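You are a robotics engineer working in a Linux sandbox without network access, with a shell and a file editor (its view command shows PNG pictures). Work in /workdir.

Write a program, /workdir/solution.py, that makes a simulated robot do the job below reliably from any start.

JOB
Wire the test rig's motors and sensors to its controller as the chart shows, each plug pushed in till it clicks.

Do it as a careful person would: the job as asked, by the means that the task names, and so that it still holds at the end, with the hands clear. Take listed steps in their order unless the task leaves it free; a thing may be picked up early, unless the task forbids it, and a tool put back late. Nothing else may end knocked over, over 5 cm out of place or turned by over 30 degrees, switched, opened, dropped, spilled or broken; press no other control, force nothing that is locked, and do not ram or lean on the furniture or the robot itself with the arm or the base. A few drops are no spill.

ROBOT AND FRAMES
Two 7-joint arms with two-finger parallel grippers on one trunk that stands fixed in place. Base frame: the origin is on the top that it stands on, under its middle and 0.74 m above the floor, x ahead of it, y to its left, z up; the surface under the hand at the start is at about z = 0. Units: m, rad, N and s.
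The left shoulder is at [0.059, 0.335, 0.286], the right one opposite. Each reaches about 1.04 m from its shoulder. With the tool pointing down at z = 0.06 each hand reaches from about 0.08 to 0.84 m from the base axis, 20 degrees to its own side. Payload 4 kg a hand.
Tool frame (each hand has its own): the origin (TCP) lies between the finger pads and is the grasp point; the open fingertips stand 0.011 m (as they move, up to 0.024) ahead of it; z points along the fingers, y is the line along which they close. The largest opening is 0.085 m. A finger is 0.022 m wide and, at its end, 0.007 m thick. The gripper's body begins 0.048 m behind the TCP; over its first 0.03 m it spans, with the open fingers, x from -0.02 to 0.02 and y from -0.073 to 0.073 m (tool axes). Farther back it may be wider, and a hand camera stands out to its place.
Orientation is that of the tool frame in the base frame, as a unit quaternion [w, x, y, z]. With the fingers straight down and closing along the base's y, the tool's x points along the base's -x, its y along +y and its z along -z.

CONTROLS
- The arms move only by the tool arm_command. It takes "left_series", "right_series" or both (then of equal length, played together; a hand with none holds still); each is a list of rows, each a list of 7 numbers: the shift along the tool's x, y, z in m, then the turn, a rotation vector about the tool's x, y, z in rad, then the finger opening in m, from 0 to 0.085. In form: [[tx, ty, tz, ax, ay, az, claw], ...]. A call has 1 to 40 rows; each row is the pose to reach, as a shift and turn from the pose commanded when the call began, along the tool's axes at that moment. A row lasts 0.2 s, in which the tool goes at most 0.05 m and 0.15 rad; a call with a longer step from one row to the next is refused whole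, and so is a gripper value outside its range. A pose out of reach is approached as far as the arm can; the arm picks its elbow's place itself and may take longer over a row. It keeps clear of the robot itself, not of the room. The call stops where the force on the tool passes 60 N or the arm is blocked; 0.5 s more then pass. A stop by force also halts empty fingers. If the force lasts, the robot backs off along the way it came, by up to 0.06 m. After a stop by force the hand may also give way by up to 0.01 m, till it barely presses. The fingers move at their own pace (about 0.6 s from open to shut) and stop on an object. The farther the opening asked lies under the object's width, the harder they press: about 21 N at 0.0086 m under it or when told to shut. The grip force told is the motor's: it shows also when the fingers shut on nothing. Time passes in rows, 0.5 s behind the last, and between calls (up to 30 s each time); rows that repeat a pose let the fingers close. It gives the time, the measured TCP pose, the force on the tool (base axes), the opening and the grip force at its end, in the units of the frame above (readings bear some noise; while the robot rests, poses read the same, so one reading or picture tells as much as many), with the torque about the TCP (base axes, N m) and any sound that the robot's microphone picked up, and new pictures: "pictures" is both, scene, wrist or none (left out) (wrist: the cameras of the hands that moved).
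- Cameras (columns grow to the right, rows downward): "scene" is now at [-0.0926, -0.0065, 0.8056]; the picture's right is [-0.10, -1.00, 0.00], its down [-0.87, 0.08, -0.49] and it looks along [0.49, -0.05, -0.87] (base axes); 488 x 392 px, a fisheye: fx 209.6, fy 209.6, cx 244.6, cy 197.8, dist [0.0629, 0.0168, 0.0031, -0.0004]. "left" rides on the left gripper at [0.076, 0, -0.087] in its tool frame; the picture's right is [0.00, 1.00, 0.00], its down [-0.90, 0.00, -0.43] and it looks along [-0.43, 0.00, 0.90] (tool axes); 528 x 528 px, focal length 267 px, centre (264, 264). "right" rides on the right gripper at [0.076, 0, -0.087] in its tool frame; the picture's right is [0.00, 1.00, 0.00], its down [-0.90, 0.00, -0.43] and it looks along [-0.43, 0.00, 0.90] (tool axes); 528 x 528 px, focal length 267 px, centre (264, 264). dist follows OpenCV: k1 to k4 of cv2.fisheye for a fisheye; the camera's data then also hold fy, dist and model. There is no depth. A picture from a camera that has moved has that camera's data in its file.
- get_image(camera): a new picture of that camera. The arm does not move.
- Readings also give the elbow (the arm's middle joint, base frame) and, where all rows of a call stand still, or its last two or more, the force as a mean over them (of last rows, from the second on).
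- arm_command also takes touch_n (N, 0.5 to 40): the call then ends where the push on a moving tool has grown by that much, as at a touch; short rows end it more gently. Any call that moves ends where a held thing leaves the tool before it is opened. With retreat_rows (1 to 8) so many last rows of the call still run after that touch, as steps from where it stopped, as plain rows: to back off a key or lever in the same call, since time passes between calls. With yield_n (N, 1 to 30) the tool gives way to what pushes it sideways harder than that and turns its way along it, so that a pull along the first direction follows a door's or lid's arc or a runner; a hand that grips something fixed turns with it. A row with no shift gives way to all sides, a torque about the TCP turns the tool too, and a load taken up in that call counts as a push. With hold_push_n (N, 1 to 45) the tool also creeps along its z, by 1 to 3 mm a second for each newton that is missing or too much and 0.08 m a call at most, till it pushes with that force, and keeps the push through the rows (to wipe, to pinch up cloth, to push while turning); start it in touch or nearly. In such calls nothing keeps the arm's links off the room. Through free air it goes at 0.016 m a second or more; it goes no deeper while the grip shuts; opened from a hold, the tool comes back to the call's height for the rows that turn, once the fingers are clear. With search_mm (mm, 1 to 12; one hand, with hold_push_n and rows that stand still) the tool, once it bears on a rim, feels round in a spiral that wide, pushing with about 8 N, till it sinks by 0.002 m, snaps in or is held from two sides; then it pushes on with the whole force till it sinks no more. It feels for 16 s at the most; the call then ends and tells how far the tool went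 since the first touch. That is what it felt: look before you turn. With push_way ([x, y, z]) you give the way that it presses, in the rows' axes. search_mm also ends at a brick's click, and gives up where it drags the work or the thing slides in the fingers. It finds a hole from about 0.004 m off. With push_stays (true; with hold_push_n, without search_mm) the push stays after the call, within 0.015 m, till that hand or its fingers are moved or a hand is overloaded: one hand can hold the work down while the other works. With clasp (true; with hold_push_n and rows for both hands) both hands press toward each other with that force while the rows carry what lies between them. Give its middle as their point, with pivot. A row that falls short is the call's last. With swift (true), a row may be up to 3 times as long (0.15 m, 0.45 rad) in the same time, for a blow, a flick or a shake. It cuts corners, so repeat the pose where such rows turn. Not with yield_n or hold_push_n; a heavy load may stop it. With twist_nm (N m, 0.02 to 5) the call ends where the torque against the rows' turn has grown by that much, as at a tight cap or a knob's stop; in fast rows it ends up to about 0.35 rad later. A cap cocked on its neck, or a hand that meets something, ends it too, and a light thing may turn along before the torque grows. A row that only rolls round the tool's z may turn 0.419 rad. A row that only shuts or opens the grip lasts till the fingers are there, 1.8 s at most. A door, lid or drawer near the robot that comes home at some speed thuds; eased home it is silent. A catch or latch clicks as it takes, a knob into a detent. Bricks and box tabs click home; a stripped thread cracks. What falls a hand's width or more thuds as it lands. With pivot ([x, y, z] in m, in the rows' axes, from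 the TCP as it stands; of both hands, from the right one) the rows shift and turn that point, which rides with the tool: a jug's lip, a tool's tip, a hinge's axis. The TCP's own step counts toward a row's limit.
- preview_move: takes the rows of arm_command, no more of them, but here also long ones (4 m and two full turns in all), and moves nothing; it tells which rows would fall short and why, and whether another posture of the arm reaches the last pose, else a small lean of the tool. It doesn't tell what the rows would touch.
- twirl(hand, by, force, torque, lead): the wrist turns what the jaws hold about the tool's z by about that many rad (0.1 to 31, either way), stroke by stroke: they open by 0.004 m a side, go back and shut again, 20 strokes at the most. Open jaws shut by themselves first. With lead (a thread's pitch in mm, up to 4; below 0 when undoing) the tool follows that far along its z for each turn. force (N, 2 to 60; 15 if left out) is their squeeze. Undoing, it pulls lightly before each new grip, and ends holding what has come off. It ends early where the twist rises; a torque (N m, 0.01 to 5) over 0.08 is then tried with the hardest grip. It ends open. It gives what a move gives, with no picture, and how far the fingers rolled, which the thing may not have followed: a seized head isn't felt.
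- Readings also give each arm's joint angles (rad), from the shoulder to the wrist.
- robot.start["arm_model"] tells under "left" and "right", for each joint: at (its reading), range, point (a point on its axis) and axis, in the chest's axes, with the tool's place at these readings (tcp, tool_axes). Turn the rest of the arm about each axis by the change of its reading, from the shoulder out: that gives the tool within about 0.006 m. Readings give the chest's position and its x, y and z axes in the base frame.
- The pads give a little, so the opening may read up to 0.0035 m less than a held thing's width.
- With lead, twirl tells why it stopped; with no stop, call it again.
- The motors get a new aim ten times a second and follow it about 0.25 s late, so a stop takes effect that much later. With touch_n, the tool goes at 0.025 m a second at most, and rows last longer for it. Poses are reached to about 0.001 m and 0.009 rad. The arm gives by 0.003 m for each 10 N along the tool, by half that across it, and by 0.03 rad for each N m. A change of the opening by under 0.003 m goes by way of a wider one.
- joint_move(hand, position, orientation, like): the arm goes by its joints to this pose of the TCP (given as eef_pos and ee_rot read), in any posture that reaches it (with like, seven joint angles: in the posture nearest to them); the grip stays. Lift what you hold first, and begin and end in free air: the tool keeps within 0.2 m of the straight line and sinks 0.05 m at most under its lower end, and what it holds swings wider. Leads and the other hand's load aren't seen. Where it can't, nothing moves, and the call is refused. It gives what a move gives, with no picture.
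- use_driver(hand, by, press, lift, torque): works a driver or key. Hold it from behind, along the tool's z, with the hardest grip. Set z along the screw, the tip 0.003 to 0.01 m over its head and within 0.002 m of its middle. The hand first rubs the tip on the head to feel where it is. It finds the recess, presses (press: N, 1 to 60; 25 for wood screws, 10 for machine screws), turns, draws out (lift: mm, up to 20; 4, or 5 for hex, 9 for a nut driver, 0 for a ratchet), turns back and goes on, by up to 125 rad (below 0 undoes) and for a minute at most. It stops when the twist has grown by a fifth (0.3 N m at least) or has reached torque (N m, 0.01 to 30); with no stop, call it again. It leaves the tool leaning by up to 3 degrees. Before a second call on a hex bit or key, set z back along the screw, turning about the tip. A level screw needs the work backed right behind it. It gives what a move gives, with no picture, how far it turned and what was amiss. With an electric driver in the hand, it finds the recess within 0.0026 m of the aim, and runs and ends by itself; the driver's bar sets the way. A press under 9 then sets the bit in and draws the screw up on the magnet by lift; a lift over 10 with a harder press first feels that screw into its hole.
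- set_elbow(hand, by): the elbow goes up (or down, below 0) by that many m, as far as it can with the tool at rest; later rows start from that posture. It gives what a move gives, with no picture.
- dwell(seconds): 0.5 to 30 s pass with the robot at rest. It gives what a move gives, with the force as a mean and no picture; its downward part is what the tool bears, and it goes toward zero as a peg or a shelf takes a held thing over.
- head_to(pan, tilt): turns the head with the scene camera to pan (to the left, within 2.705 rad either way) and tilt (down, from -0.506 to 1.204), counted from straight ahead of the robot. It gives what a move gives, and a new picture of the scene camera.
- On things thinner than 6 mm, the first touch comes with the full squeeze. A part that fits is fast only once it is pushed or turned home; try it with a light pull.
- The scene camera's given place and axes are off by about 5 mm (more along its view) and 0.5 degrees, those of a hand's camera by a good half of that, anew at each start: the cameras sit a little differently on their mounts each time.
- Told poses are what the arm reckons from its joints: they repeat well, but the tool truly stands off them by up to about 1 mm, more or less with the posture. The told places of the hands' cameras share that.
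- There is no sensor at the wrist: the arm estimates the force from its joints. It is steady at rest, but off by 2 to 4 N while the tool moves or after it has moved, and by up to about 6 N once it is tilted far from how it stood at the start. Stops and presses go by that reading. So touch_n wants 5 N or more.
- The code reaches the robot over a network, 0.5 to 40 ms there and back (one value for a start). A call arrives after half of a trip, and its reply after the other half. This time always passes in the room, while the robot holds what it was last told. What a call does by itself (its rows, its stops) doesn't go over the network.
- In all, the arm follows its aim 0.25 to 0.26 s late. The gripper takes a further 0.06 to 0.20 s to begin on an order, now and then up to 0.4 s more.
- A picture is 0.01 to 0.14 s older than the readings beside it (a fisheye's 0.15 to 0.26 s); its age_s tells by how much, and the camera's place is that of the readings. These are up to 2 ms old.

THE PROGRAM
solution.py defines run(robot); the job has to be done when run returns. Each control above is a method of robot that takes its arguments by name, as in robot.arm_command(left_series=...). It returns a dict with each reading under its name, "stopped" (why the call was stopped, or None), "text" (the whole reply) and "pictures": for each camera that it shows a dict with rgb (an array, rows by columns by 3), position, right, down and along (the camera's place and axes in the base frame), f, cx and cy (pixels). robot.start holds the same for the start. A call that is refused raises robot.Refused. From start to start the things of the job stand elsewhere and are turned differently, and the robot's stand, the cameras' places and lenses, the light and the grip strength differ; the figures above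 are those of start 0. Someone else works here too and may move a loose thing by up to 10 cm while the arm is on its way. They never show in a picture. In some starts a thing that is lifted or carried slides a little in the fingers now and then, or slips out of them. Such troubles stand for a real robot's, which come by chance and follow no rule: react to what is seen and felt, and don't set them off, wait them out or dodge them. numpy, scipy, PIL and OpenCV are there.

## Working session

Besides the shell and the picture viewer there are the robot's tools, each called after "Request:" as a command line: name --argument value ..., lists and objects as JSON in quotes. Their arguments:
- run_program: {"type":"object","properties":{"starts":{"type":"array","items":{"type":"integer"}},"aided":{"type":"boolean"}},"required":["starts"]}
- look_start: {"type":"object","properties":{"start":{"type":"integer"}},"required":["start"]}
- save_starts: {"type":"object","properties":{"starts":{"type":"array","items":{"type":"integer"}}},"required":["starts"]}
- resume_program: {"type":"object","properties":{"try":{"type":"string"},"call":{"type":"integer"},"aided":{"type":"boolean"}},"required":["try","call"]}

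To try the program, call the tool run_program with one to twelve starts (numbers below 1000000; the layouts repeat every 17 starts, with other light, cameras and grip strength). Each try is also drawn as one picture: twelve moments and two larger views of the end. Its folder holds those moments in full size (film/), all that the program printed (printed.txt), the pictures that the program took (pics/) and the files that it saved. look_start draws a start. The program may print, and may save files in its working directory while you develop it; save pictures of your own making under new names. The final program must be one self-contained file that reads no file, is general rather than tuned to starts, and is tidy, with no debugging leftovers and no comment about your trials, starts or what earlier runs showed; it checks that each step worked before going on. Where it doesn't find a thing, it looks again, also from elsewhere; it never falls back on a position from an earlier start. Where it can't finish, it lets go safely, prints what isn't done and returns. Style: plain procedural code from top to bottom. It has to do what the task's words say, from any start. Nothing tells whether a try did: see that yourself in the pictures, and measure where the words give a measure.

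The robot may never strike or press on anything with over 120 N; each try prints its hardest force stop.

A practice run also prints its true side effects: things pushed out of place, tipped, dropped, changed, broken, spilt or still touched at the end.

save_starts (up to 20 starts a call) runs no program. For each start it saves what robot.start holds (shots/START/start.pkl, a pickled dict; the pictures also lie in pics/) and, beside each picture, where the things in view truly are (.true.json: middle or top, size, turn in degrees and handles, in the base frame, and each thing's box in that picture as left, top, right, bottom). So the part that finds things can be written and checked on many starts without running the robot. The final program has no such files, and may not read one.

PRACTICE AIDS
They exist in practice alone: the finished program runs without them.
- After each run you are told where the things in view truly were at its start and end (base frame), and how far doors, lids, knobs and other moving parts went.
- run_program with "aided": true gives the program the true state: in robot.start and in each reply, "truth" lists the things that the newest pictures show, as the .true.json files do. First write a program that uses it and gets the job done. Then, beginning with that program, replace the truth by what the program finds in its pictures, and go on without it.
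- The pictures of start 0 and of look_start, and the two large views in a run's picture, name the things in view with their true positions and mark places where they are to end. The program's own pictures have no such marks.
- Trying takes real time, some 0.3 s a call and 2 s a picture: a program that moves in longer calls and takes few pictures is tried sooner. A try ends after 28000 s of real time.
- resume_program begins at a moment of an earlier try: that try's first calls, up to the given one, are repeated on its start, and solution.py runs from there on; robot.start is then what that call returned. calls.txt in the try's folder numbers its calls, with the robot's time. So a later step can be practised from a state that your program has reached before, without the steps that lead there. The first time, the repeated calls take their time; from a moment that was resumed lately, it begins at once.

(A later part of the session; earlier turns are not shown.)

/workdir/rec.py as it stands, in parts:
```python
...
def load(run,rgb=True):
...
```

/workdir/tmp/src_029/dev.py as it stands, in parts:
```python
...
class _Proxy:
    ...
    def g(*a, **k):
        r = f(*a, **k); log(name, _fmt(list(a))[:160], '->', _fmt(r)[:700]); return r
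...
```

```bash
cd /workdir && cat src/f_skills.py
```

```text
# ---------------------------------------------------------------- handling

def park_pose(hand):
    return np.array([0.55, 0.24 * SIDE[hand], 0.58]), tool(0.0, 0.7)


def rise(hand, z):
    position, axes = pose(hand)
    return [(position + (z - position[2]) * UP, axes)] if position[2] < z else []


def parked(hand):
    """Whether an arm waits in its working posture: elbow ahead of the shoulder, wrist turned over."""
    joints = state["last"][hand + "_joint angles"]
    return (np.linalg.norm(pose(hand)[0] - park_pose(hand)[0]) < 0.02
            and joints[1] > -0.2 and joints[2] < 0.4 and joints[5] < 0)


def take_posture(hand):
    """Swing an arm into the posture in which its hand can turn to either end of a lead, and park it."""
    for elbow in (-0.8, -0.4, -1.2):
        for x, y, z in ((0.45, 0.22, 0.42), (0.38, 0.12, 0.45), (0.50, 0.30, 0.50), (0.42, 0.30, 0.38), (0.52, 0.16, 0.46)):
            try:
                swing(hand, [x, y * SIDE[hand], z], tool(), [0.0, 0.3, elbow, 1.3, -2.9, -1.6, -0.5])
            except state["robot"].Refused:
                continue
            move(hand, [park_pose(hand)], rest=1)
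            if parked(hand):
                return
    move(hand, [park_pose(hand)], rest=1)


def park(hand):
    """Take a hand out of the way. Tell whether it got there."""
    if np.linalg.norm(pose(hand)[0] - park_pose(hand)[0]) > 0.02:
        move(hand, rise(hand, FREE_Z) + [(np.array([0.36, 0.05 * SIDE[hand], 0.36]), tool(0.0, 0.2)), park_pose(hand)])
        if not parked(hand) and pose(hand)[0][2] > 0.15:
            log("POSTURE", hand, np.array(state["last"][hand + "_joint angles"]))
            take_posture(hand)
    return np.linalg.norm(pose(hand)[0] - park_pose(hand)[0]) < 0.1


def bring(hand, position, axes, grip=None):
    """Take an empty hand to a pose by way of the free air over the table, the other hand out of the way."""
    if not park(OTHER[hand]):
        return False
    path = rise(hand, FREE_Z) if np.linalg.norm((pose(hand)[0] - position)[:2]) > 0.04 else []
    if path and grip == OPEN:
        move(hand, path)
        path = []
    if position[2] < FREE_Z and (path or pose(hand)[0][2] > FREE_Z - 0.005):
        path.append((position + (FREE_Z - position[2]) * UP, axes))
    return move(hand, path + [(position, axes)], grip=grip, rest=1)


def would_reach(hand, poses):
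    start = pose(hand)
    try:
        reply = state["robot"].preview_move(**{hand + "_series": [row(hand, start, *each) for each in poses]})
    except state["robot"].Refused:
        return False
    return "fall short" not in reply["text"]


def hover_pose(thing, pitch, roll):
    position, axes = grasp_pose(thing, pitch, roll)
    return position + 0.065 * UP + (0.008 - GRIPS[grip_of(thing)]["ahead"]) * heading(yaw_of(axes)), axes


def choose_plan(scene, tasks):
    """The cheapest plan that the arm can carry out, as it stands or from its working posture; or None."""
    plans = [plan for task in tasks for plan in options(scene, task)]
    for _ in range(100):
        plan = min(plans, key=lambda each: each["cost"], default=None)
        if plan is None or plan["cost"] == np.inf:
            break
        hand, held, pitch, roll = plan["hand"], plan["held"], plan["pitch"], plan["roll"]
        if plan["action"] == "insert":
            ends = [carrying_pose(seat(plan["socket"], short), pitch) for short in (STAND_OFF, -0.004)]
        elif "spot" in plan:
            ends = [laying_pose(plan, plan["spot"])]
        else:
            cost, plan["spot"] = clear_spot(scene, plan)
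            plan["cost"] += 0.4 * cost
            continue
        position, axes = hover_pose(held, pitch, roll)
        poses = [(position + 0.08 * UP, axes), (position, axes), grasp_pose(held, pitch, roll), (position, axes),
                 (ends[0][0] + 0.04 * UP, ends[0][1])] + ends
        park(OTHER[hand])
        if would_reach(hand, poses) or not parked(hand) and park(hand) and would_reach(hand, poses):
            return plan
        log("no reach", plan["action"], hand, held, pitch, roll, state["robot"].last_text)
        plan["cost"] = np.inf
    return None


def look_closely(hand, thing, pitch, roll):
    """Hover over a plug or a spot of cable and find it anew; None if it has gone or is hemmed in."""
    if not bring(hand, *hover_pose(thing, pitch, roll), GRIPS[grip_of(thing)]["opening"]):
        return None
    patch = table_map(look(hand), beside(thing, -0.03), (0.09, 0.09), 0.0008, BODY[2] / 2, thing["yaw"])
    plugs = find_plugs(patch)
    if grip_of(thing) == "cable":
        along, across = np.linspace(-0.012, 0.012, 9), np.linspace(-0.0012, 0.0012, 3)
        trials = [dict(thing, at=beside(thing, 0.0, left), yaw=thing["yaw"] + turn)
                  for left in np.arange(-0.006, 0.0061, 0.0005) for turn in np.arange(-0.3, 0.31, 0.06)]
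        darkness = [read_map(patch, 1 - patch["light"], beside(trial, *np.meshgrid(along, across))).mean() for trial in trials]
        found = trials[int(np.argmax(darkness))] if max(darkness) > 0.35 else None
    else:
        found = min((dict(thing, **plug) for plug in plugs if np.linalg.norm(plug["at"] - thing["at"]) < 0.014
                     and abs(wrap(plug["yaw"] - thing["yaw"])) < 0.35),
                    key=lambda plug: np.linalg.norm(plug["at"] - thing["at"]), default=None)
        if found is None and grip_of(thing) == "boot" and state["stuck"] >= 4:
            found = fit_plug(patch, paleness(patch), thing)
    log("close look", found, None if found is None else crowding(patch, plugs, found))
    if found is None or (crowding(patch, plugs, found) >= 1 and state["stuck"] < 4):
        return None
    return found


def lift_clear(hand):
    """Raise an empty hand into free air. Where a cable has caught on a finger, give it slack so that it drops off."""
    for _ in range(3):
        before = force(hand)
        if move(hand, rise(hand, FREE_Z), step=0.02, touch_n=8):
            return
        position, axes = pose(hand)
        pull = (force(hand) - before) * [1, 1, 0]
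        log("HOOKED", position, pull, state["last"]["stopped"])
        move(hand, [(position + 0.04 * pull / max(np.linalg.norm(pull), 4.0), axes)], step=0.01, touch_n=10)


def let_go(hand, opening):
    """Open the fingers and lift them clear, so wide that no plug hangs on. A hand that doesn't open is used no more."""
    set_grip(hand, opening)
    position, axes = pose(hand)
    move(hand, [(position + 0.02 * UP, axes)], step=0.01)
    set_grip(hand, max(opening, 0.034))
    lift_clear(hand)
    if gap(hand) < state["grip"][hand] - 0.012 and hand in state["hands"]:
        log("JAMMED", hand)
        state["hands"].remove(hand)


def close_on(hand, position, axes):
    """Come down on a grasp pose and shut the fingers. Tell whether the hand got there."""
    move(hand, [(position + 0.05 * UP, axes), (position + 0.018 * UP, axes)], step=0.015)
    settle(hand, position + 0.018 * UP, axes, 0.0008)
    if not move(hand, [(position, axes)], step=0.005, touch_n=9) and pose(hand)[0][2] > position[2] + 0.002:
        move(hand, rise(hand, 0.12), step=0.02)
        return False
    set_grip(hand, 0.0)
    return True


def resting_height(droop):
    """Height of a plug's middle when it lies on the table with its nose down by this angle."""
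    return np.maximum(BODY[2] / 2 * np.cos(droop) + BODY[0] / 2 * abs(np.sin(droop)),
                      NOSE_HEIGHT / 2 * np.cos(droop) + (BODY[0] / 2 + NOSE) * np.sin(droop))


def edge_score(view, middle, nose, top):
    """How well the edges of a plug between the fingers match the picture, for each of some trial holds."""
    image, score = np.log(view["rgb"] + 10), 0.0
    front, high = BODY[0] / 2 - 0.0003, BODY[2] / 2 - 0.0003
    for ahead, up, inner, outer in ((BODY[0] / 2 + NOSE, NOSE_HEIGHT / 2, 0.0005, 0.004), (front, high, 0.0005, 0.005),
                                    (-front, high, 0.0005, 0.005), (-front, -high, 0.005, 0.006),
                                    (-BODY[0] / 2, BOOT_RADIUS, 0.0, 0.001)):
        across = np.outer([-1, 1], np.linspace(inner, outer, 5)).reshape(-1, 1) * np.cross(top, nose)[:, None]
        points = view["tcp"] + ((middle + ahead * nose + up * top)[:, None] + across) @ view["tool"].T
        columns, rows = np.moveaxis(project(view, points).astype(np.float32), -1, 0)
        step = (cv2.remap(image, columns, rows + 1.2, cv2.INTER_LINEAR)
                - cv2.remap(image, columns, rows - 1.2, cv2.INTER_LINEAR)).mean(1)
        if up == BOOT_RADIUS:
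            weight, edge = 2.0, np.clip(step.mean(1), 0, None)
        else:
            weight, edge = 1.0, np.linalg.norm(step, axis=1) / np.sqrt(3) + 2 * np.ptp(step, axis=1)
        score = score + weight * edge / (edge + 0.25)
    return score


def fit_hold(view, hold, on_table):
    """Correct how a plug sits in the hand, along it and in its droop, by its edges as seen between the fingers."""
    along, droop = (each.reshape(-1, 1) for each in np.meshgrid(np.arange(-45, 46) * 0.0002, np.arange(-14, 28) * 0.02))
    nose = np.cos(droop) * hold["nose"] - np.sin(droop) * hold["top"]
    top = np.cos(droop) * hold["top"] + np.sin(droop) * hold["nose"]
    raised = (resting_height(droop) - BODY[2] / 2) * on_table
    middle = hold["middle"] + along * hold["nose"] + raised * (hold["top"] - 1.3 * hold["nose"])
    score = edge_score(view, middle, nose, top) - (1.5 if on_table else 3.0) * abs(droop[:, 0]) - 40 * abs(along[:, 0])
    best = score.argmax()
    log("hold fit", along[best, 0] * 1000, droop[best, 0], score[best])
    return {"middle": middle[best], "nose": nose[best], "top": top[best],
            "corrected": abs(along[best, 0]) + 0.02 * abs(droop[best, 0])}


def fit_roll(view, hold):
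    """Correct a hold for a plug that sits rolled between the fingertips, as far as the hand can lean at a socket."""
    along, roll = (each.reshape(-1, 1) for each in np.meshgrid(np.arange(-6, 7) * 0.0002, np.arange(-20, 21) * 0.02))
    side = np.cross(hold["top"], hold["nose"])
    middle = hold["middle"] + along * hold["nose"] - 0.0035 * np.sin(roll) * side
    score = edge_score(view, middle, hold["nose"], np.cos(roll) * hold["top"] + np.sin(roll) * side)
    best = roll[np.argmax(score - 0.3 * abs(roll[:, 0])), 0]
    lean = np.clip(best, -0.16, 0.16)
    log("roll", best)
    return dict(hold, middle=hold["middle"] - 0.0035 * np.sin(best) * side, top=np.cos(lean) * hold["top"] + np.sin(lean) * side)


def hold_of(hand, plug, on_table=True):
    """How a plug that has just been gripped sits in the hand, in the tool's axes."""
    position, axes = pose(hand)
    nose, top = axes.T @ heading(plug["yaw"]) * [1, 0, 1], axes.T @ UP * [1, 0, 1]
    nose, top = nose / np.linalg.norm(nose), top / np.linalg.norm(top)
    middle = axes.T @ (plug["at"] - position) * [1, 0, 1]
    height = plug["at"][2] + 0.002 * abs(axes[2, 1])
    middle = middle + top * (height - (position + axes @ middle)[2]) / (axes @ top)[2]
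    return fit_hold(look(hand), {"middle": middle, "nose": nose, "top": top}, on_table)


def holding_pose(hold, plug):
    """The hand's pose that brings the held plug to this place."""
    in_hand = np.array([hold["nose"], np.cross(hold["top"], hold["nose"]), hold["top"]])
    axes = Rotation.from_euler("Z", plug["yaw"]).as_matrix() @ in_hand
    return plug["at"] - axes @ hold["middle"], axes


def lift_path(hand, thing, z):
    """Up from the table and back along the cable; from beside the rig, first out in front of it."""
    position, axes = pose(hand)
    ahead = rig_coordinates(thing["at"])[0]
    out = max(0.0, ahead + 0.075) * -heading(state["rig"]["yaw"])
    back = -heading(thing["yaw"]) * (0.015 if grip_of(thing) == "body" else 0.03)
    path = [(position + 0.012 * UP if grip_of(thing) == "body" else position + 0.004 * UP + back, axes)]
    if ahead > -0.025:
        path.append((position + 0.018 * UP + out, axes))
    return path + [(position + out + back + (z - thing["at"][2]) * UP, axes)]


def carry(hand, path):
    """Carry a lead along a path. If it snags, give it slack again. Tell whether it arrived, still held."""
    start, width = pose(hand)[0], gap(hand)
    if move(hand, path, step=0.012, touch_n=10) and gap(hand) > 0.6 * width:
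        return True
    position, axes = pose(hand)
    back = (start - position) * [1, 1, 0]
    log("carry stopped", position, gap(hand), np.array(state["last"][hand + "_ft_force"]))
    move(hand, [(position + back * min(1.0, 0.03 / (np.linalg.norm(back) + 1e-6)), axes)], step=0.01, touch_n=10)
    return False


def put_down(hand, position, axes, opening):
    """Lower what the hand holds to a pose on the table, and let go."""
    move(hand, [(position + 0.02 * UP, axes), (position + 0.0015 * UP, axes)], step=0.005, touch_n=9)
    let_go(hand, opening)


def put_back(hand, taken):
    """Return a held plug to where it was taken, or as far toward there as its lead allows."""
    position, axes = pose(hand)
    outward = -heading(state["rig"]["yaw"])
    if gap(hand) > 0.0015:
        away = position + np.clip(rig_coordinates(position)[0] + 0.065, 0.0, 0.05) * outward
        above = taken[0] + np.clip(rig_coordinates(taken[0])[0] + 0.075, 0.0, 0.05) * outward + 0.05 * UP
        if position[2] > taken[0][2] + 0.02:
            move(hand, [(away, axes)], step=0.005, touch_n=14)
            carry(hand, rise(hand, CARRY_Z + 0.02) + [(above, taken[1])])
        position, axes = pose(hand)
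        put_down(hand, position * [1, 1, 0] + taken[0][2] * UP, axes, GRIPS["body"]["opening"])
    else:
        let_go(hand, GRIPS["body"]["opening"])


def holds_plug(hand):
    return gap(hand) > GRIPS["body"]["holds"][0]


def on_its_side(hand):
    return gap(hand) < (BODY[1] + BODY[2]) / 2


def tip_over(hand, position, axes):
    """Lower a plug that leans past its balance, and draw the fingers out from under its boot."""
    move(hand, [(position + 0.012 * UP, axes), (position, axes)], step=0.004, touch_n=9)
    set_grip(hand, gap(hand) + 0.004)
    move(hand, [(pose(hand)[0] - 0.022 * axes[:, 2] * [1, 1, 0.2], axes)], step=0.006)
    let_go(hand, state["grip"][hand])


def shift(plan):
    """Lay the held plug on a clear spot; if its lead snags on the way, lay it down there."""
    hand, held = plan["hand"], plan["held"]
    position, axes = laying_pose(plan, plan["spot"])
    z, table_z = 0.02 if grip_of(held) == "cable" else 0.03, pose(hand)[0][2]
    arrived = carry(hand, lift_path(hand, held, z) + [(position + z * UP, axes)])
    if arrived:
        plan["plug"].update(plan["spot"])
    else:
        position = pose(hand)[0] * [1, 1, 0] + table_z * UP
        axes = tool(yaw_of(pose(hand)[1]), plan["pitch"], plan["roll"])
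    if arrived and "tipping" in plan:
        tip_over(hand, position, axes)
    else:
        put_down(hand, position, axes, GRIPS[grip_of(held)]["opening"])
    return arrived


def socket_ahead(view, socket):
    """The middle of the socket that shows between the fingers, or None."""
< truncated lines 310-416 >
...'t, aim anew; last of all, grip it anew."""
    hand, socket, taken = plan["hand"], plan["socket"], pose(plan["hand"])
    position, axes = holding_pose(hold, seat(socket, STAND_OFF))
    if not (carry(hand, lift_path(hand, plan["held"], CARRY_Z))
            and carry(hand, [(position + (CARRY_Z - SOCKET_Z) * UP, axes), (position, axes)])):
        put_back(hand, taken)
        return False
    log("gap", gap(hand))
    aimed = aim(hand, hold, socket, hold["corrected"] > DOUBTFUL)
    clicked = aimed and push_in(hand, aimed, socket)
    if not clicked and holds_plug(hand):
        log("second push")
        drawn_out = move(hand, [holding_pose(hold, seat(socket, STAND_OFF))], step=0.005, touch_n=14)
        aimed = drawn_out and holds_plug(hand) and aim(hand, hold, socket, True)
        clicked = aimed and push_in(hand, aimed, socket)
    log("END", bool(clicked))
    if holds_plug(hand) and not (clicked or aimed and short_of(hand, aimed, socket) < 0.005):
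        put_back(hand, taken)
        return False
    let_go(hand, RELEASE_GAP)
    return clicked or not any(each is socket for each, _ in empty_sockets([socket["left"]])) and press_again(socket)


def righting_plan(scene, plan):
    """For a held plug that lies rolled, a plan that tips it flat or leans the hand to meet it, each way in turn; or None."""
    hand, (position, axes) = plan["hand"], pose(plan["hand"])
    for way in (state["rolled_way"], -state["rolled_way"]):
        trial = dict(plan, roll=0.33 * way)
        if on_its_side(hand):
            trial.update(action="shift", held=dict(plan["held"], by="boot"), pitch=0.0, tipping=way * TIPPING_ROLL)
            trial["roll"] = -0.22 * way * can_take(hand, trial["held"], 0.0, -0.22 * way)
            trial["spot"] = clear_spot(scene, trial)[1]
            if not (trial["spot"] and would_reach(hand, [(position + 0.04 * UP, axes), laying_pose(trial, trial["spot"])])):
                continue
        if can_take(hand, trial["held"], trial["pitch"], trial["roll"]):
            log("righting", way, on_its_side(hand))
            state["rolled_way"] = -way
            return trial
    return None


def regrip(scene, plan, grips):
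    let_go(plan["hand"], GRIPS["body"]["opening"])
    return carry_out(scene, plan, grips - 1)


def carry_out(scene, plan, grips=2):
    """Take the plan's plug and insert or shift it, gripping anew if it sits badly. Give the step that failed, or None."""
    hand, pitch, roll, by = plan["hand"], plan["pitch"], plan["roll"], grip_of(plan["held"])
    held = look_closely(hand, plan["held"], pitch, roll)
    if held is None or not close_on(hand, *grasp_pose(held, pitch, roll)):
        return by
    log("gap", gap(hand), "tips", (pose(hand)[0] + TIP * pose(hand)[1][:, 2])[2])
    plan = dict(plan, held=held)
    if grips > 1 and by == "body" and holds_plug(hand) and (on_its_side(hand) or gap(hand) > 0.019):
        righting = righting_plan(scene, plan)
        if righting:
            return regrip(scene, righting, grips)
    if not GRIPS[by]["holds"][0] < gap(hand) < GRIPS[by]["holds"][1] + 0.006 * abs(roll):
        let_go(hand, GRIPS[by]["opening"])
        return by
    if plan["action"] == "insert":
        hold = hold_of(hand, held)
        if fit_to_insert(hand, hold, plan["socket"]):
            plan["socket"]["filled"] = insert(plan, hold)
            return None if plan["socket"]["filled"] else "insert"
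        droop = np.arctan2(hold["nose"][2], -hold["nose"][0]) - pitch
        log("unfit hold", droop)
        if grips > 1 and droop > 0.05 and can_take(hand, held, pitch - droop, roll):
            return regrip(scene, dict(plan, pitch=pitch - droop), grips)
        plan["spot"] = clear_spot(scene, plan)[1]
        if plan["spot"] is None:
            let_go(hand, GRIPS[by]["opening"])
            return by
    return None if shift(plan) else "shift"


def grip_seated(hand, socket, pitch):
    position, axes = carrying_pose(seat(socket, 0.003), pitch)
    return bring(hand, position + 0.06 * UP, axes, RELEASE_GAP) and close_on(hand, position, axes)


def press_again(socket):
    """Grip a plug that stands in its socket and press it. Tell whether it clicked; if it never has, lay it down."""
    for hand, pitch in ((hand, pitch) for pitch in PITCHES for hand in state["hands"] if can_insert(hand, socket, pitch)):
        if grip_seated(hand, socket, pitch):
            hold = hold_of(hand, seat(socket, 0.003), False)
            loose = short_of(hand, hold, socket) > 0.004
            clicked = gap(hand) > 0.014 and (press(hand, hold, socket, 0.007) or loose and press_home(hand, hold, socket, False))
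            if clicked or socket["filled"]:
                let_go(hand, RELEASE_GAP)
            else:
                put_back(hand, grasp_pose(seat(socket, 0.09), pitch))
            return clicked
    return False


def undo(plan):
    """Draw the plug that a plan inserted straight out of its socket, and put it back where it lay."""
    hand, socket = plan["hand"], plan["socket"]
    if not grip_seated(hand, socket, plan["pitch"]):
        return
    position, axes = pose(hand)
    move(hand, [(position - 0.02 * heading(state["rig"]["yaw"]), axes)], step=0.01)
    log("UNPLUG", heard("pop"), gap(hand), force(hand))
    if heard("pop"):
        socket["filled"] = state["popped"] = False
        put_back(hand, grasp_pose(plan["plug"], plan["pitch"], plan["roll"]))
    else:
        let_go(hand, RELEASE_GAP)


# ---------------------------------------------------------------- the job

def ready_hands():
    """Bring both arms into their working posture, and find each camera's mount."""
    for hand in sorted(HANDS, key=lambda each: -SIDE[each] * pose(each)[0][1]):
        move(hand, [(np.array([0.42, 0.24 * SIDE[hand], 0.42]), tool())], grip=OPEN)
    for hand in HANDS:
        first = look(hand)
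        take_posture(hand)
        state["mount"][hand] = find_mount([first, look(hand)])


def view_from(position, axes):
    """A picture from a pose, by the hand that reaches it, the one that is at work if it can."""
    for hand in sorted(state["hands"], key=lambda each: round(pose(each)[0][2], 1) + 0.01 * SIDE[each] * position[1]):
        if within_reach(hand, position, axes) and bring(hand, position, axes, OPEN):
            return [look(hand)]
    return []


def find_rig():
    for x, y, z in ((0.21, 0.02, 0.42), (0.19, 0.1, 0.35), (0.19, -0.1, 0.35), (0.21, 0.15, 0.46), (0.21, -0.15, 0.46),
                    (0.30, 0.0, 0.50)):
        for view in view_from(np.array([x, y, z]), tool()):
            state["rig"] = find_board(view)
            if state["rig"]:
                return True
    return False


def views_of_sockets(lefts):
    return [view for left in lefts for view in view_from(rig_point(-0.05, left, 0.13), tool(state["rig"]["yaw"], 0.35))]


def read_job():
    """Find the rig's sockets and pair them as the chart shows, looking from more places till both agree."""
    charts, views = [], []
    for lefts, ahead, pitch in (((0.18, 0.0, -0.18), 0.12, 0.5), ((0.24, 0.08, -0.08, -0.24), 0.10, 0.65),
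                                ((0.13, -0.13), 0.16, 0.4)):
        if not find_rig():
            continue
        charts += [read_chart(view) for view in view_from(rig_point(ahead, 0, 0.36), tool(state["rig"]["yaw"], pitch))]
        views += views_of_sockets(lefts)
        state["sockets"] = [dict(socket, filled=False, known=[]) for socket in read_sockets(views)]
        state["pairs"] = max((pair_up(state["sockets"], chart) for chart in charts), key=len, default=[])
        if state["pairs"]:
            return True
    return False


def empty_sockets(lefts):
    """Look at the sockets from close by. Give those that are empty, each with where it was seen."""
    found = []
    for view in views_of_sockets(lefts):
        for seen in see_sockets(view):
            ahead, left, _ = rig_coordinates(seen["at"])
            socket = min(state["sockets"], key=lambda each: abs(each["left"] - left))
            if np.hypot(ahead, left - socket["left"]) < 0.012:
                log("empty", socket["left"], socket["filled"], ahead, left - socket["left"])
                found.append((socket, seen["at"]))
    return found


def inspect_sockets():
    """Note which sockets are empty, and correct the rig's place by them. After a pop, find the plug that gave."""
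    popped, state["popped"] = state["popped"], False
    for socket, mouth in empty_sockets((0.18, 0.0, -0.18)):
        if socket["filled"]:
            popped = socket["filled"] = False
            note_fallen(socket)
        track_rig(socket, mouth)
    for socket in state["sockets"]:
        if popped and socket["filled"]:
            popped = not press_again(socket)


def check_rig(view):
    """If the rig stands elsewhere than it was last seen, take its new place. Tell whether it shows."""
    board = find_board(view)
    if board is None:
        return False
    ends = board["middle"] + np.outer([-0.5, 0.5], RIG_LENGTH * leftward(board["yaw"]))
    ahead, left, _ = rig_coordinates(ends)
    log("board", ahead * 1000, left.mean() * 1000)
    if abs(ahead).max() > 0.01 or abs(left.mean()) > 0.01:
        state["rig"] = board
        inspect_sockets()
    return True


def survey_table():
    """Look down on the table, from more places till the rig and all loose plugs show."""
    scenes, rig_shows = [], False
    for ahead, left, z in ((-0.135, 0, 0.35), (-0.12, 0, 0.47), (-0.135, 0.15, 0.37), (-0.135, -0.15, 0.37)):
        position = rig_point(ahead, left, z)
        position[:2] = np.clip(position[:2], [0.19, -0.22], [0.4, 0.22])
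        for view in view_from(position, tool()):
            if not rig_shows and check_rig(view):
                scenes, rig_shows = [], True
            patch = table_map(view, rig_point(-0.14, 0, 0), (0.23, 0.52), 0.0015, BODY[2] / 2)
            seated = [seat(socket)["at"] for socket in state["sockets"] if socket["filled"]]
            plugs = [plug for plug in find_plugs(patch)
                     if all(np.linalg.norm(at_height(view, plug["at"], SOCKET_Z) - at) > 0.014 for at in seated)]
            loose = len(state["sockets"]) - len(seated)
            log("survey", len(plugs), "of", loose)
            scenes.append({"patch": patch, "plugs": plugs[:loose], "missing": len(plugs) < loose})
            if rig_shows and len(plugs) >= loose:
                return scenes[-1]
    return max(scenes, key=lambda scene: len(scene["plugs"]), default=None)


def lift_rig_off(plug):
    """If the rig's end stands on this plug's cable, lift that end and set it down just behind the cable."""
    ahead, left, _ = rig_coordinates(beside(plug, -np.linspace(0.02, 0.15, 27)))
    under = ahead[(abs(left) < RIG_LENGTH / 2) & (ahead > 0.002)]
    side = np.sign(left[0])
    if not len(under) or abs(rig_coordinates(plug["at"])[1]) < RIG_LENGTH / 2:
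        return False
    last, inner = [socket["left"] for socket in sorted(state["sockets"], key=lambda each: -side * each["left"])[:2]]
    back, yaw, opening = min(under[0] + 0.018, 0.08), state["rig"]["yaw"], 0.78 * abs(last - inner)
    position, axes = rig_point(0.035, last, RIG_HEIGHT + 0.002), tool(yaw)
    log("lift rig", back, opening)
    for hand in sorted(state["hands"], key=lambda each: -side * SIDE[each]):
        if within_reach(hand, position, axes) and bring(hand, position + 0.06 * UP, axes, opening):
            if close_on(hand, position, axes) and gap(hand) > 0.6 * opening:
                end = position + back * heading(yaw), tool(yaw - side * back / RIG_LENGTH)
                log("rig gap", gap(hand))
                move(hand, [(position + 0.014 * UP, axes), (end[0] + 0.014 * UP, end[1]), end], step=0.003, rest=1)
            let_go(hand, opening)
            return True
    return False


def prepare():
    """Read the job, and see to it that the rig stands on none of the leads."""
    for _ in range(3):
        if not read_job():
            return False
        scene = survey_table()
        if scene is None or not any(lift_rig_off(plug) for plug in scene["plugs"]):
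            break
    return True


def all_filled():
    return all(socket["filled"] for socket in state["sockets"])


def wire():
    """Insert or shift one plug after another, till all sockets are seen to be filled or nothing helps."""
    plan = None
    for _ in range(90):
        if state["popped"] or all_filled() or state["stuck"] % 6 == 5:
            inspect_sockets()
        if all_filled() or state["stuck"] > 24:
            return
        scene = survey_table()
        if scene and plan and wrong_plug(scene, plan):
            undo(plan)
            state["stuck"] += 3
            continue
        plan = scene and choose_plan(scene, list_tasks(scene))
        if plan is None:
            log("NO PLAN")
            state["stuck"] += 3
            continue
        log("PLAN", plan["action"], plan["hand"], plan["held"], "p", plan["pitch"], "r", plan["roll"], "socket", plan["socket"]["left"], "cost", plan["cost"], plan["certain"], plan.get("spot"))
        (plan["anchor"] or plan["socket"])["known"] = plan["known"]
        failed = carry_out(scene, plan)
        state.update(stuck=state["stuck"] + 1, doubts=state["doubts"] + (not plan["certain"]),
                     loose=[plug for plug in scene["plugs"] if not (plug is plan["plug"] and plan["socket"]["filled"])])
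        if failed:
            state["failures"].append((plan["held"]["at"], failed))
        elif plan["socket"]["filled"]:
            state.update(stuck=0, doubts=0)
            if plan["anchor"]:
                plan["anchor"]["known"] = plan["socket"]["known"] = []


def clear_hands():
    """Set down whatever a hand still holds, and park both hands."""
    for hand in HANDS:
        if state["grip"][hand] == 0.0:
            position, axes = pose(hand)
            put_down(hand, position * [1, 1, 0] + (TIP + GRIPS["body"]["z"]) * UP, axes, RELEASE_GAP)
        park(hand)


def report():
    if not state["pairs"]:
        print("Not done: the rig's sockets and the chart could not be read.")
    for number, pair in enumerate(state["pairs"], 1):
        if not all(socket["filled"] for socket in pair):
            print(f"Not done: the lead for row {number} of the chart is not plugged in at both ends.")


def run(robot):
    chest = np.array(robot.start["chest position"], float)
    state.clear()
    state.update(robot=robot, last=robot.start, grip={hand: OPEN for hand in HANDS}, mount={hand: CAMERA for hand in HANDS},
                 shoulder={hand: chest + [0.06, 0.333 * SIDE[hand], 0.0] for hand in HANDS},
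                 hands=list(HANDS), sockets=[], pairs=[], leads=[], loose=[], dragged=[], failures=[],
                 doubts=0, stuck=0, rolled_way=1, popped=False)
    try:
        ready_hands()
        if prepare():
            wire()
    except robot.Refused as refusal:
        print("Stopped, as the robot refused a call:", refusal)
    clear_hands()
    report()
```

```bash
cd /workdir && ls runs/030_start235/pics | grep png | tr '\n' ' '; sed -n 290,345p runs/030_start235/calls.txt | tr '\n' ';'; python3 - <<'E'
import cv2,glob,numpy as np,json
fs=sorted(glob.glob('runs/030_start235/pics/*.png'))
fs=[f for f in fs if 'scene' not in f][-6:]
ims=[]
for f in fs:
    im=cv2.imread(f)[::-1,::-1].copy(); im=(255*(im/255.)**0.8).astype(np.uint8); cv2.putText(im,f.split('/')[-1],(3,14),0,0.5,(0,0,255),1); ims.append(im)
    print(f,json.load(open(f[:-4]+'.json')).get('position'))
cv2.imwrite('tmp/g.png',np.vstack([np.hstack(ims[:3]),np.hstack(ims[3:])]))
E
```

```text
000_left.png 000_right.png 000_scene.png 003_left.png 007_left.png 008_right.png 012_right.png 015_right.png 017_right.png 020_right.png 023_right.png 027_right.png 030_right.png 033_right.png 038_left.png 043_left.png 050_left.png 065_left.png 070_right.png 084_right.png 088_right.png 093_right.png 099_right.png 110_right.png 114_right.png 118_right.png 124_right.png 135_right.png 140_left.png 150_left.png 153_left.png 166_left.png 169_left.png 181_left.png 185_left.png 189_left.png 195_left.png 208_left.png 212_left.png 216_left.png 221_left.png 232_left.png 237_right.png 242_right.png 247_right.png 258_right.png 261_right.png 266_right.png 271_right.png 284_right.png 288_left.png 292_left.png 298_left.png 308_left.png 312_left.png 316_left.png 324_left.png 334_left.png 338_right.png 350_right.png 353_right.png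 356_right.png 359_right.png 375_right.png 380_left.png 384_left.png 290 567.2 s arm_command;291 571.4 s arm_command;292 573.9 s arm_command;293 574.0 s get_image;294 579.5 s arm_command;295 579.5 s preview_move;296 583.7 s arm_command;297 583.7 s get_image;298 585.6 s arm_command;299 586.9 s arm_command;300 587.8 s arm_command;301 593.6 s arm_command;302 595.4 s arm_command;303 597.3 s arm_command;304 598.2 s arm_command;305 599.1 s arm_command;306 604.4 s arm_command;307 608.1 s arm_command;308 608.1 s get_image;309 611.0 s preview_move;310 613.9 s arm_command;311 613.9 s get_image;312 615.2 s arm_command;313 617.7 s arm_command;314 617.7 s get_image;315 620.7 s preview_move;316 623.8 s arm_command;317 623.8 s get_image;318 626.0 s arm_command;319 626.7 s arm_command;320 627.4 s arm_command;321 628.1 s arm_command;322 629.4 s arm_command;323 630.3 s arm_command;324 636.3 s arm_command;325 638.2 s arm_command;326 639.7 s arm_command;327 640.8 s arm_command;328 641.7 s arm_command;329 647.0 s arm_command;330 647.7 s arm_command;331 649.6 s arm_command;332 649.6 s get_image;333 655.6 s arm_command;334 655.6 s preview_move;335 659.7 s arm_command;336 659.7 s get_image;337 661.6 s arm_command;338 662.9 s arm_command;339 664.0 s arm_command;340 664.0 s get_image;341 664.1 s preview_move;342 665.6 s arm_command;runs/030_start235/pics/353_right.png [0.2606, -0.0329, 0.1738]
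runs/030_start235/pics/356_right.png [0.192, -0.0001, 0.4372]
runs/030_start235/pics/359_right.png [0.2659, -0.034, 0.1745]
runs/030_start235/pics/375_right.png [0.193, 0.0002, 0.4367]
runs/030_start235/pics/380_left.png [0.2136, -0.0908, 0.1754]
runs/030_start235/pics/384_left.png [0.206, -0.0914, 0.1108]
```

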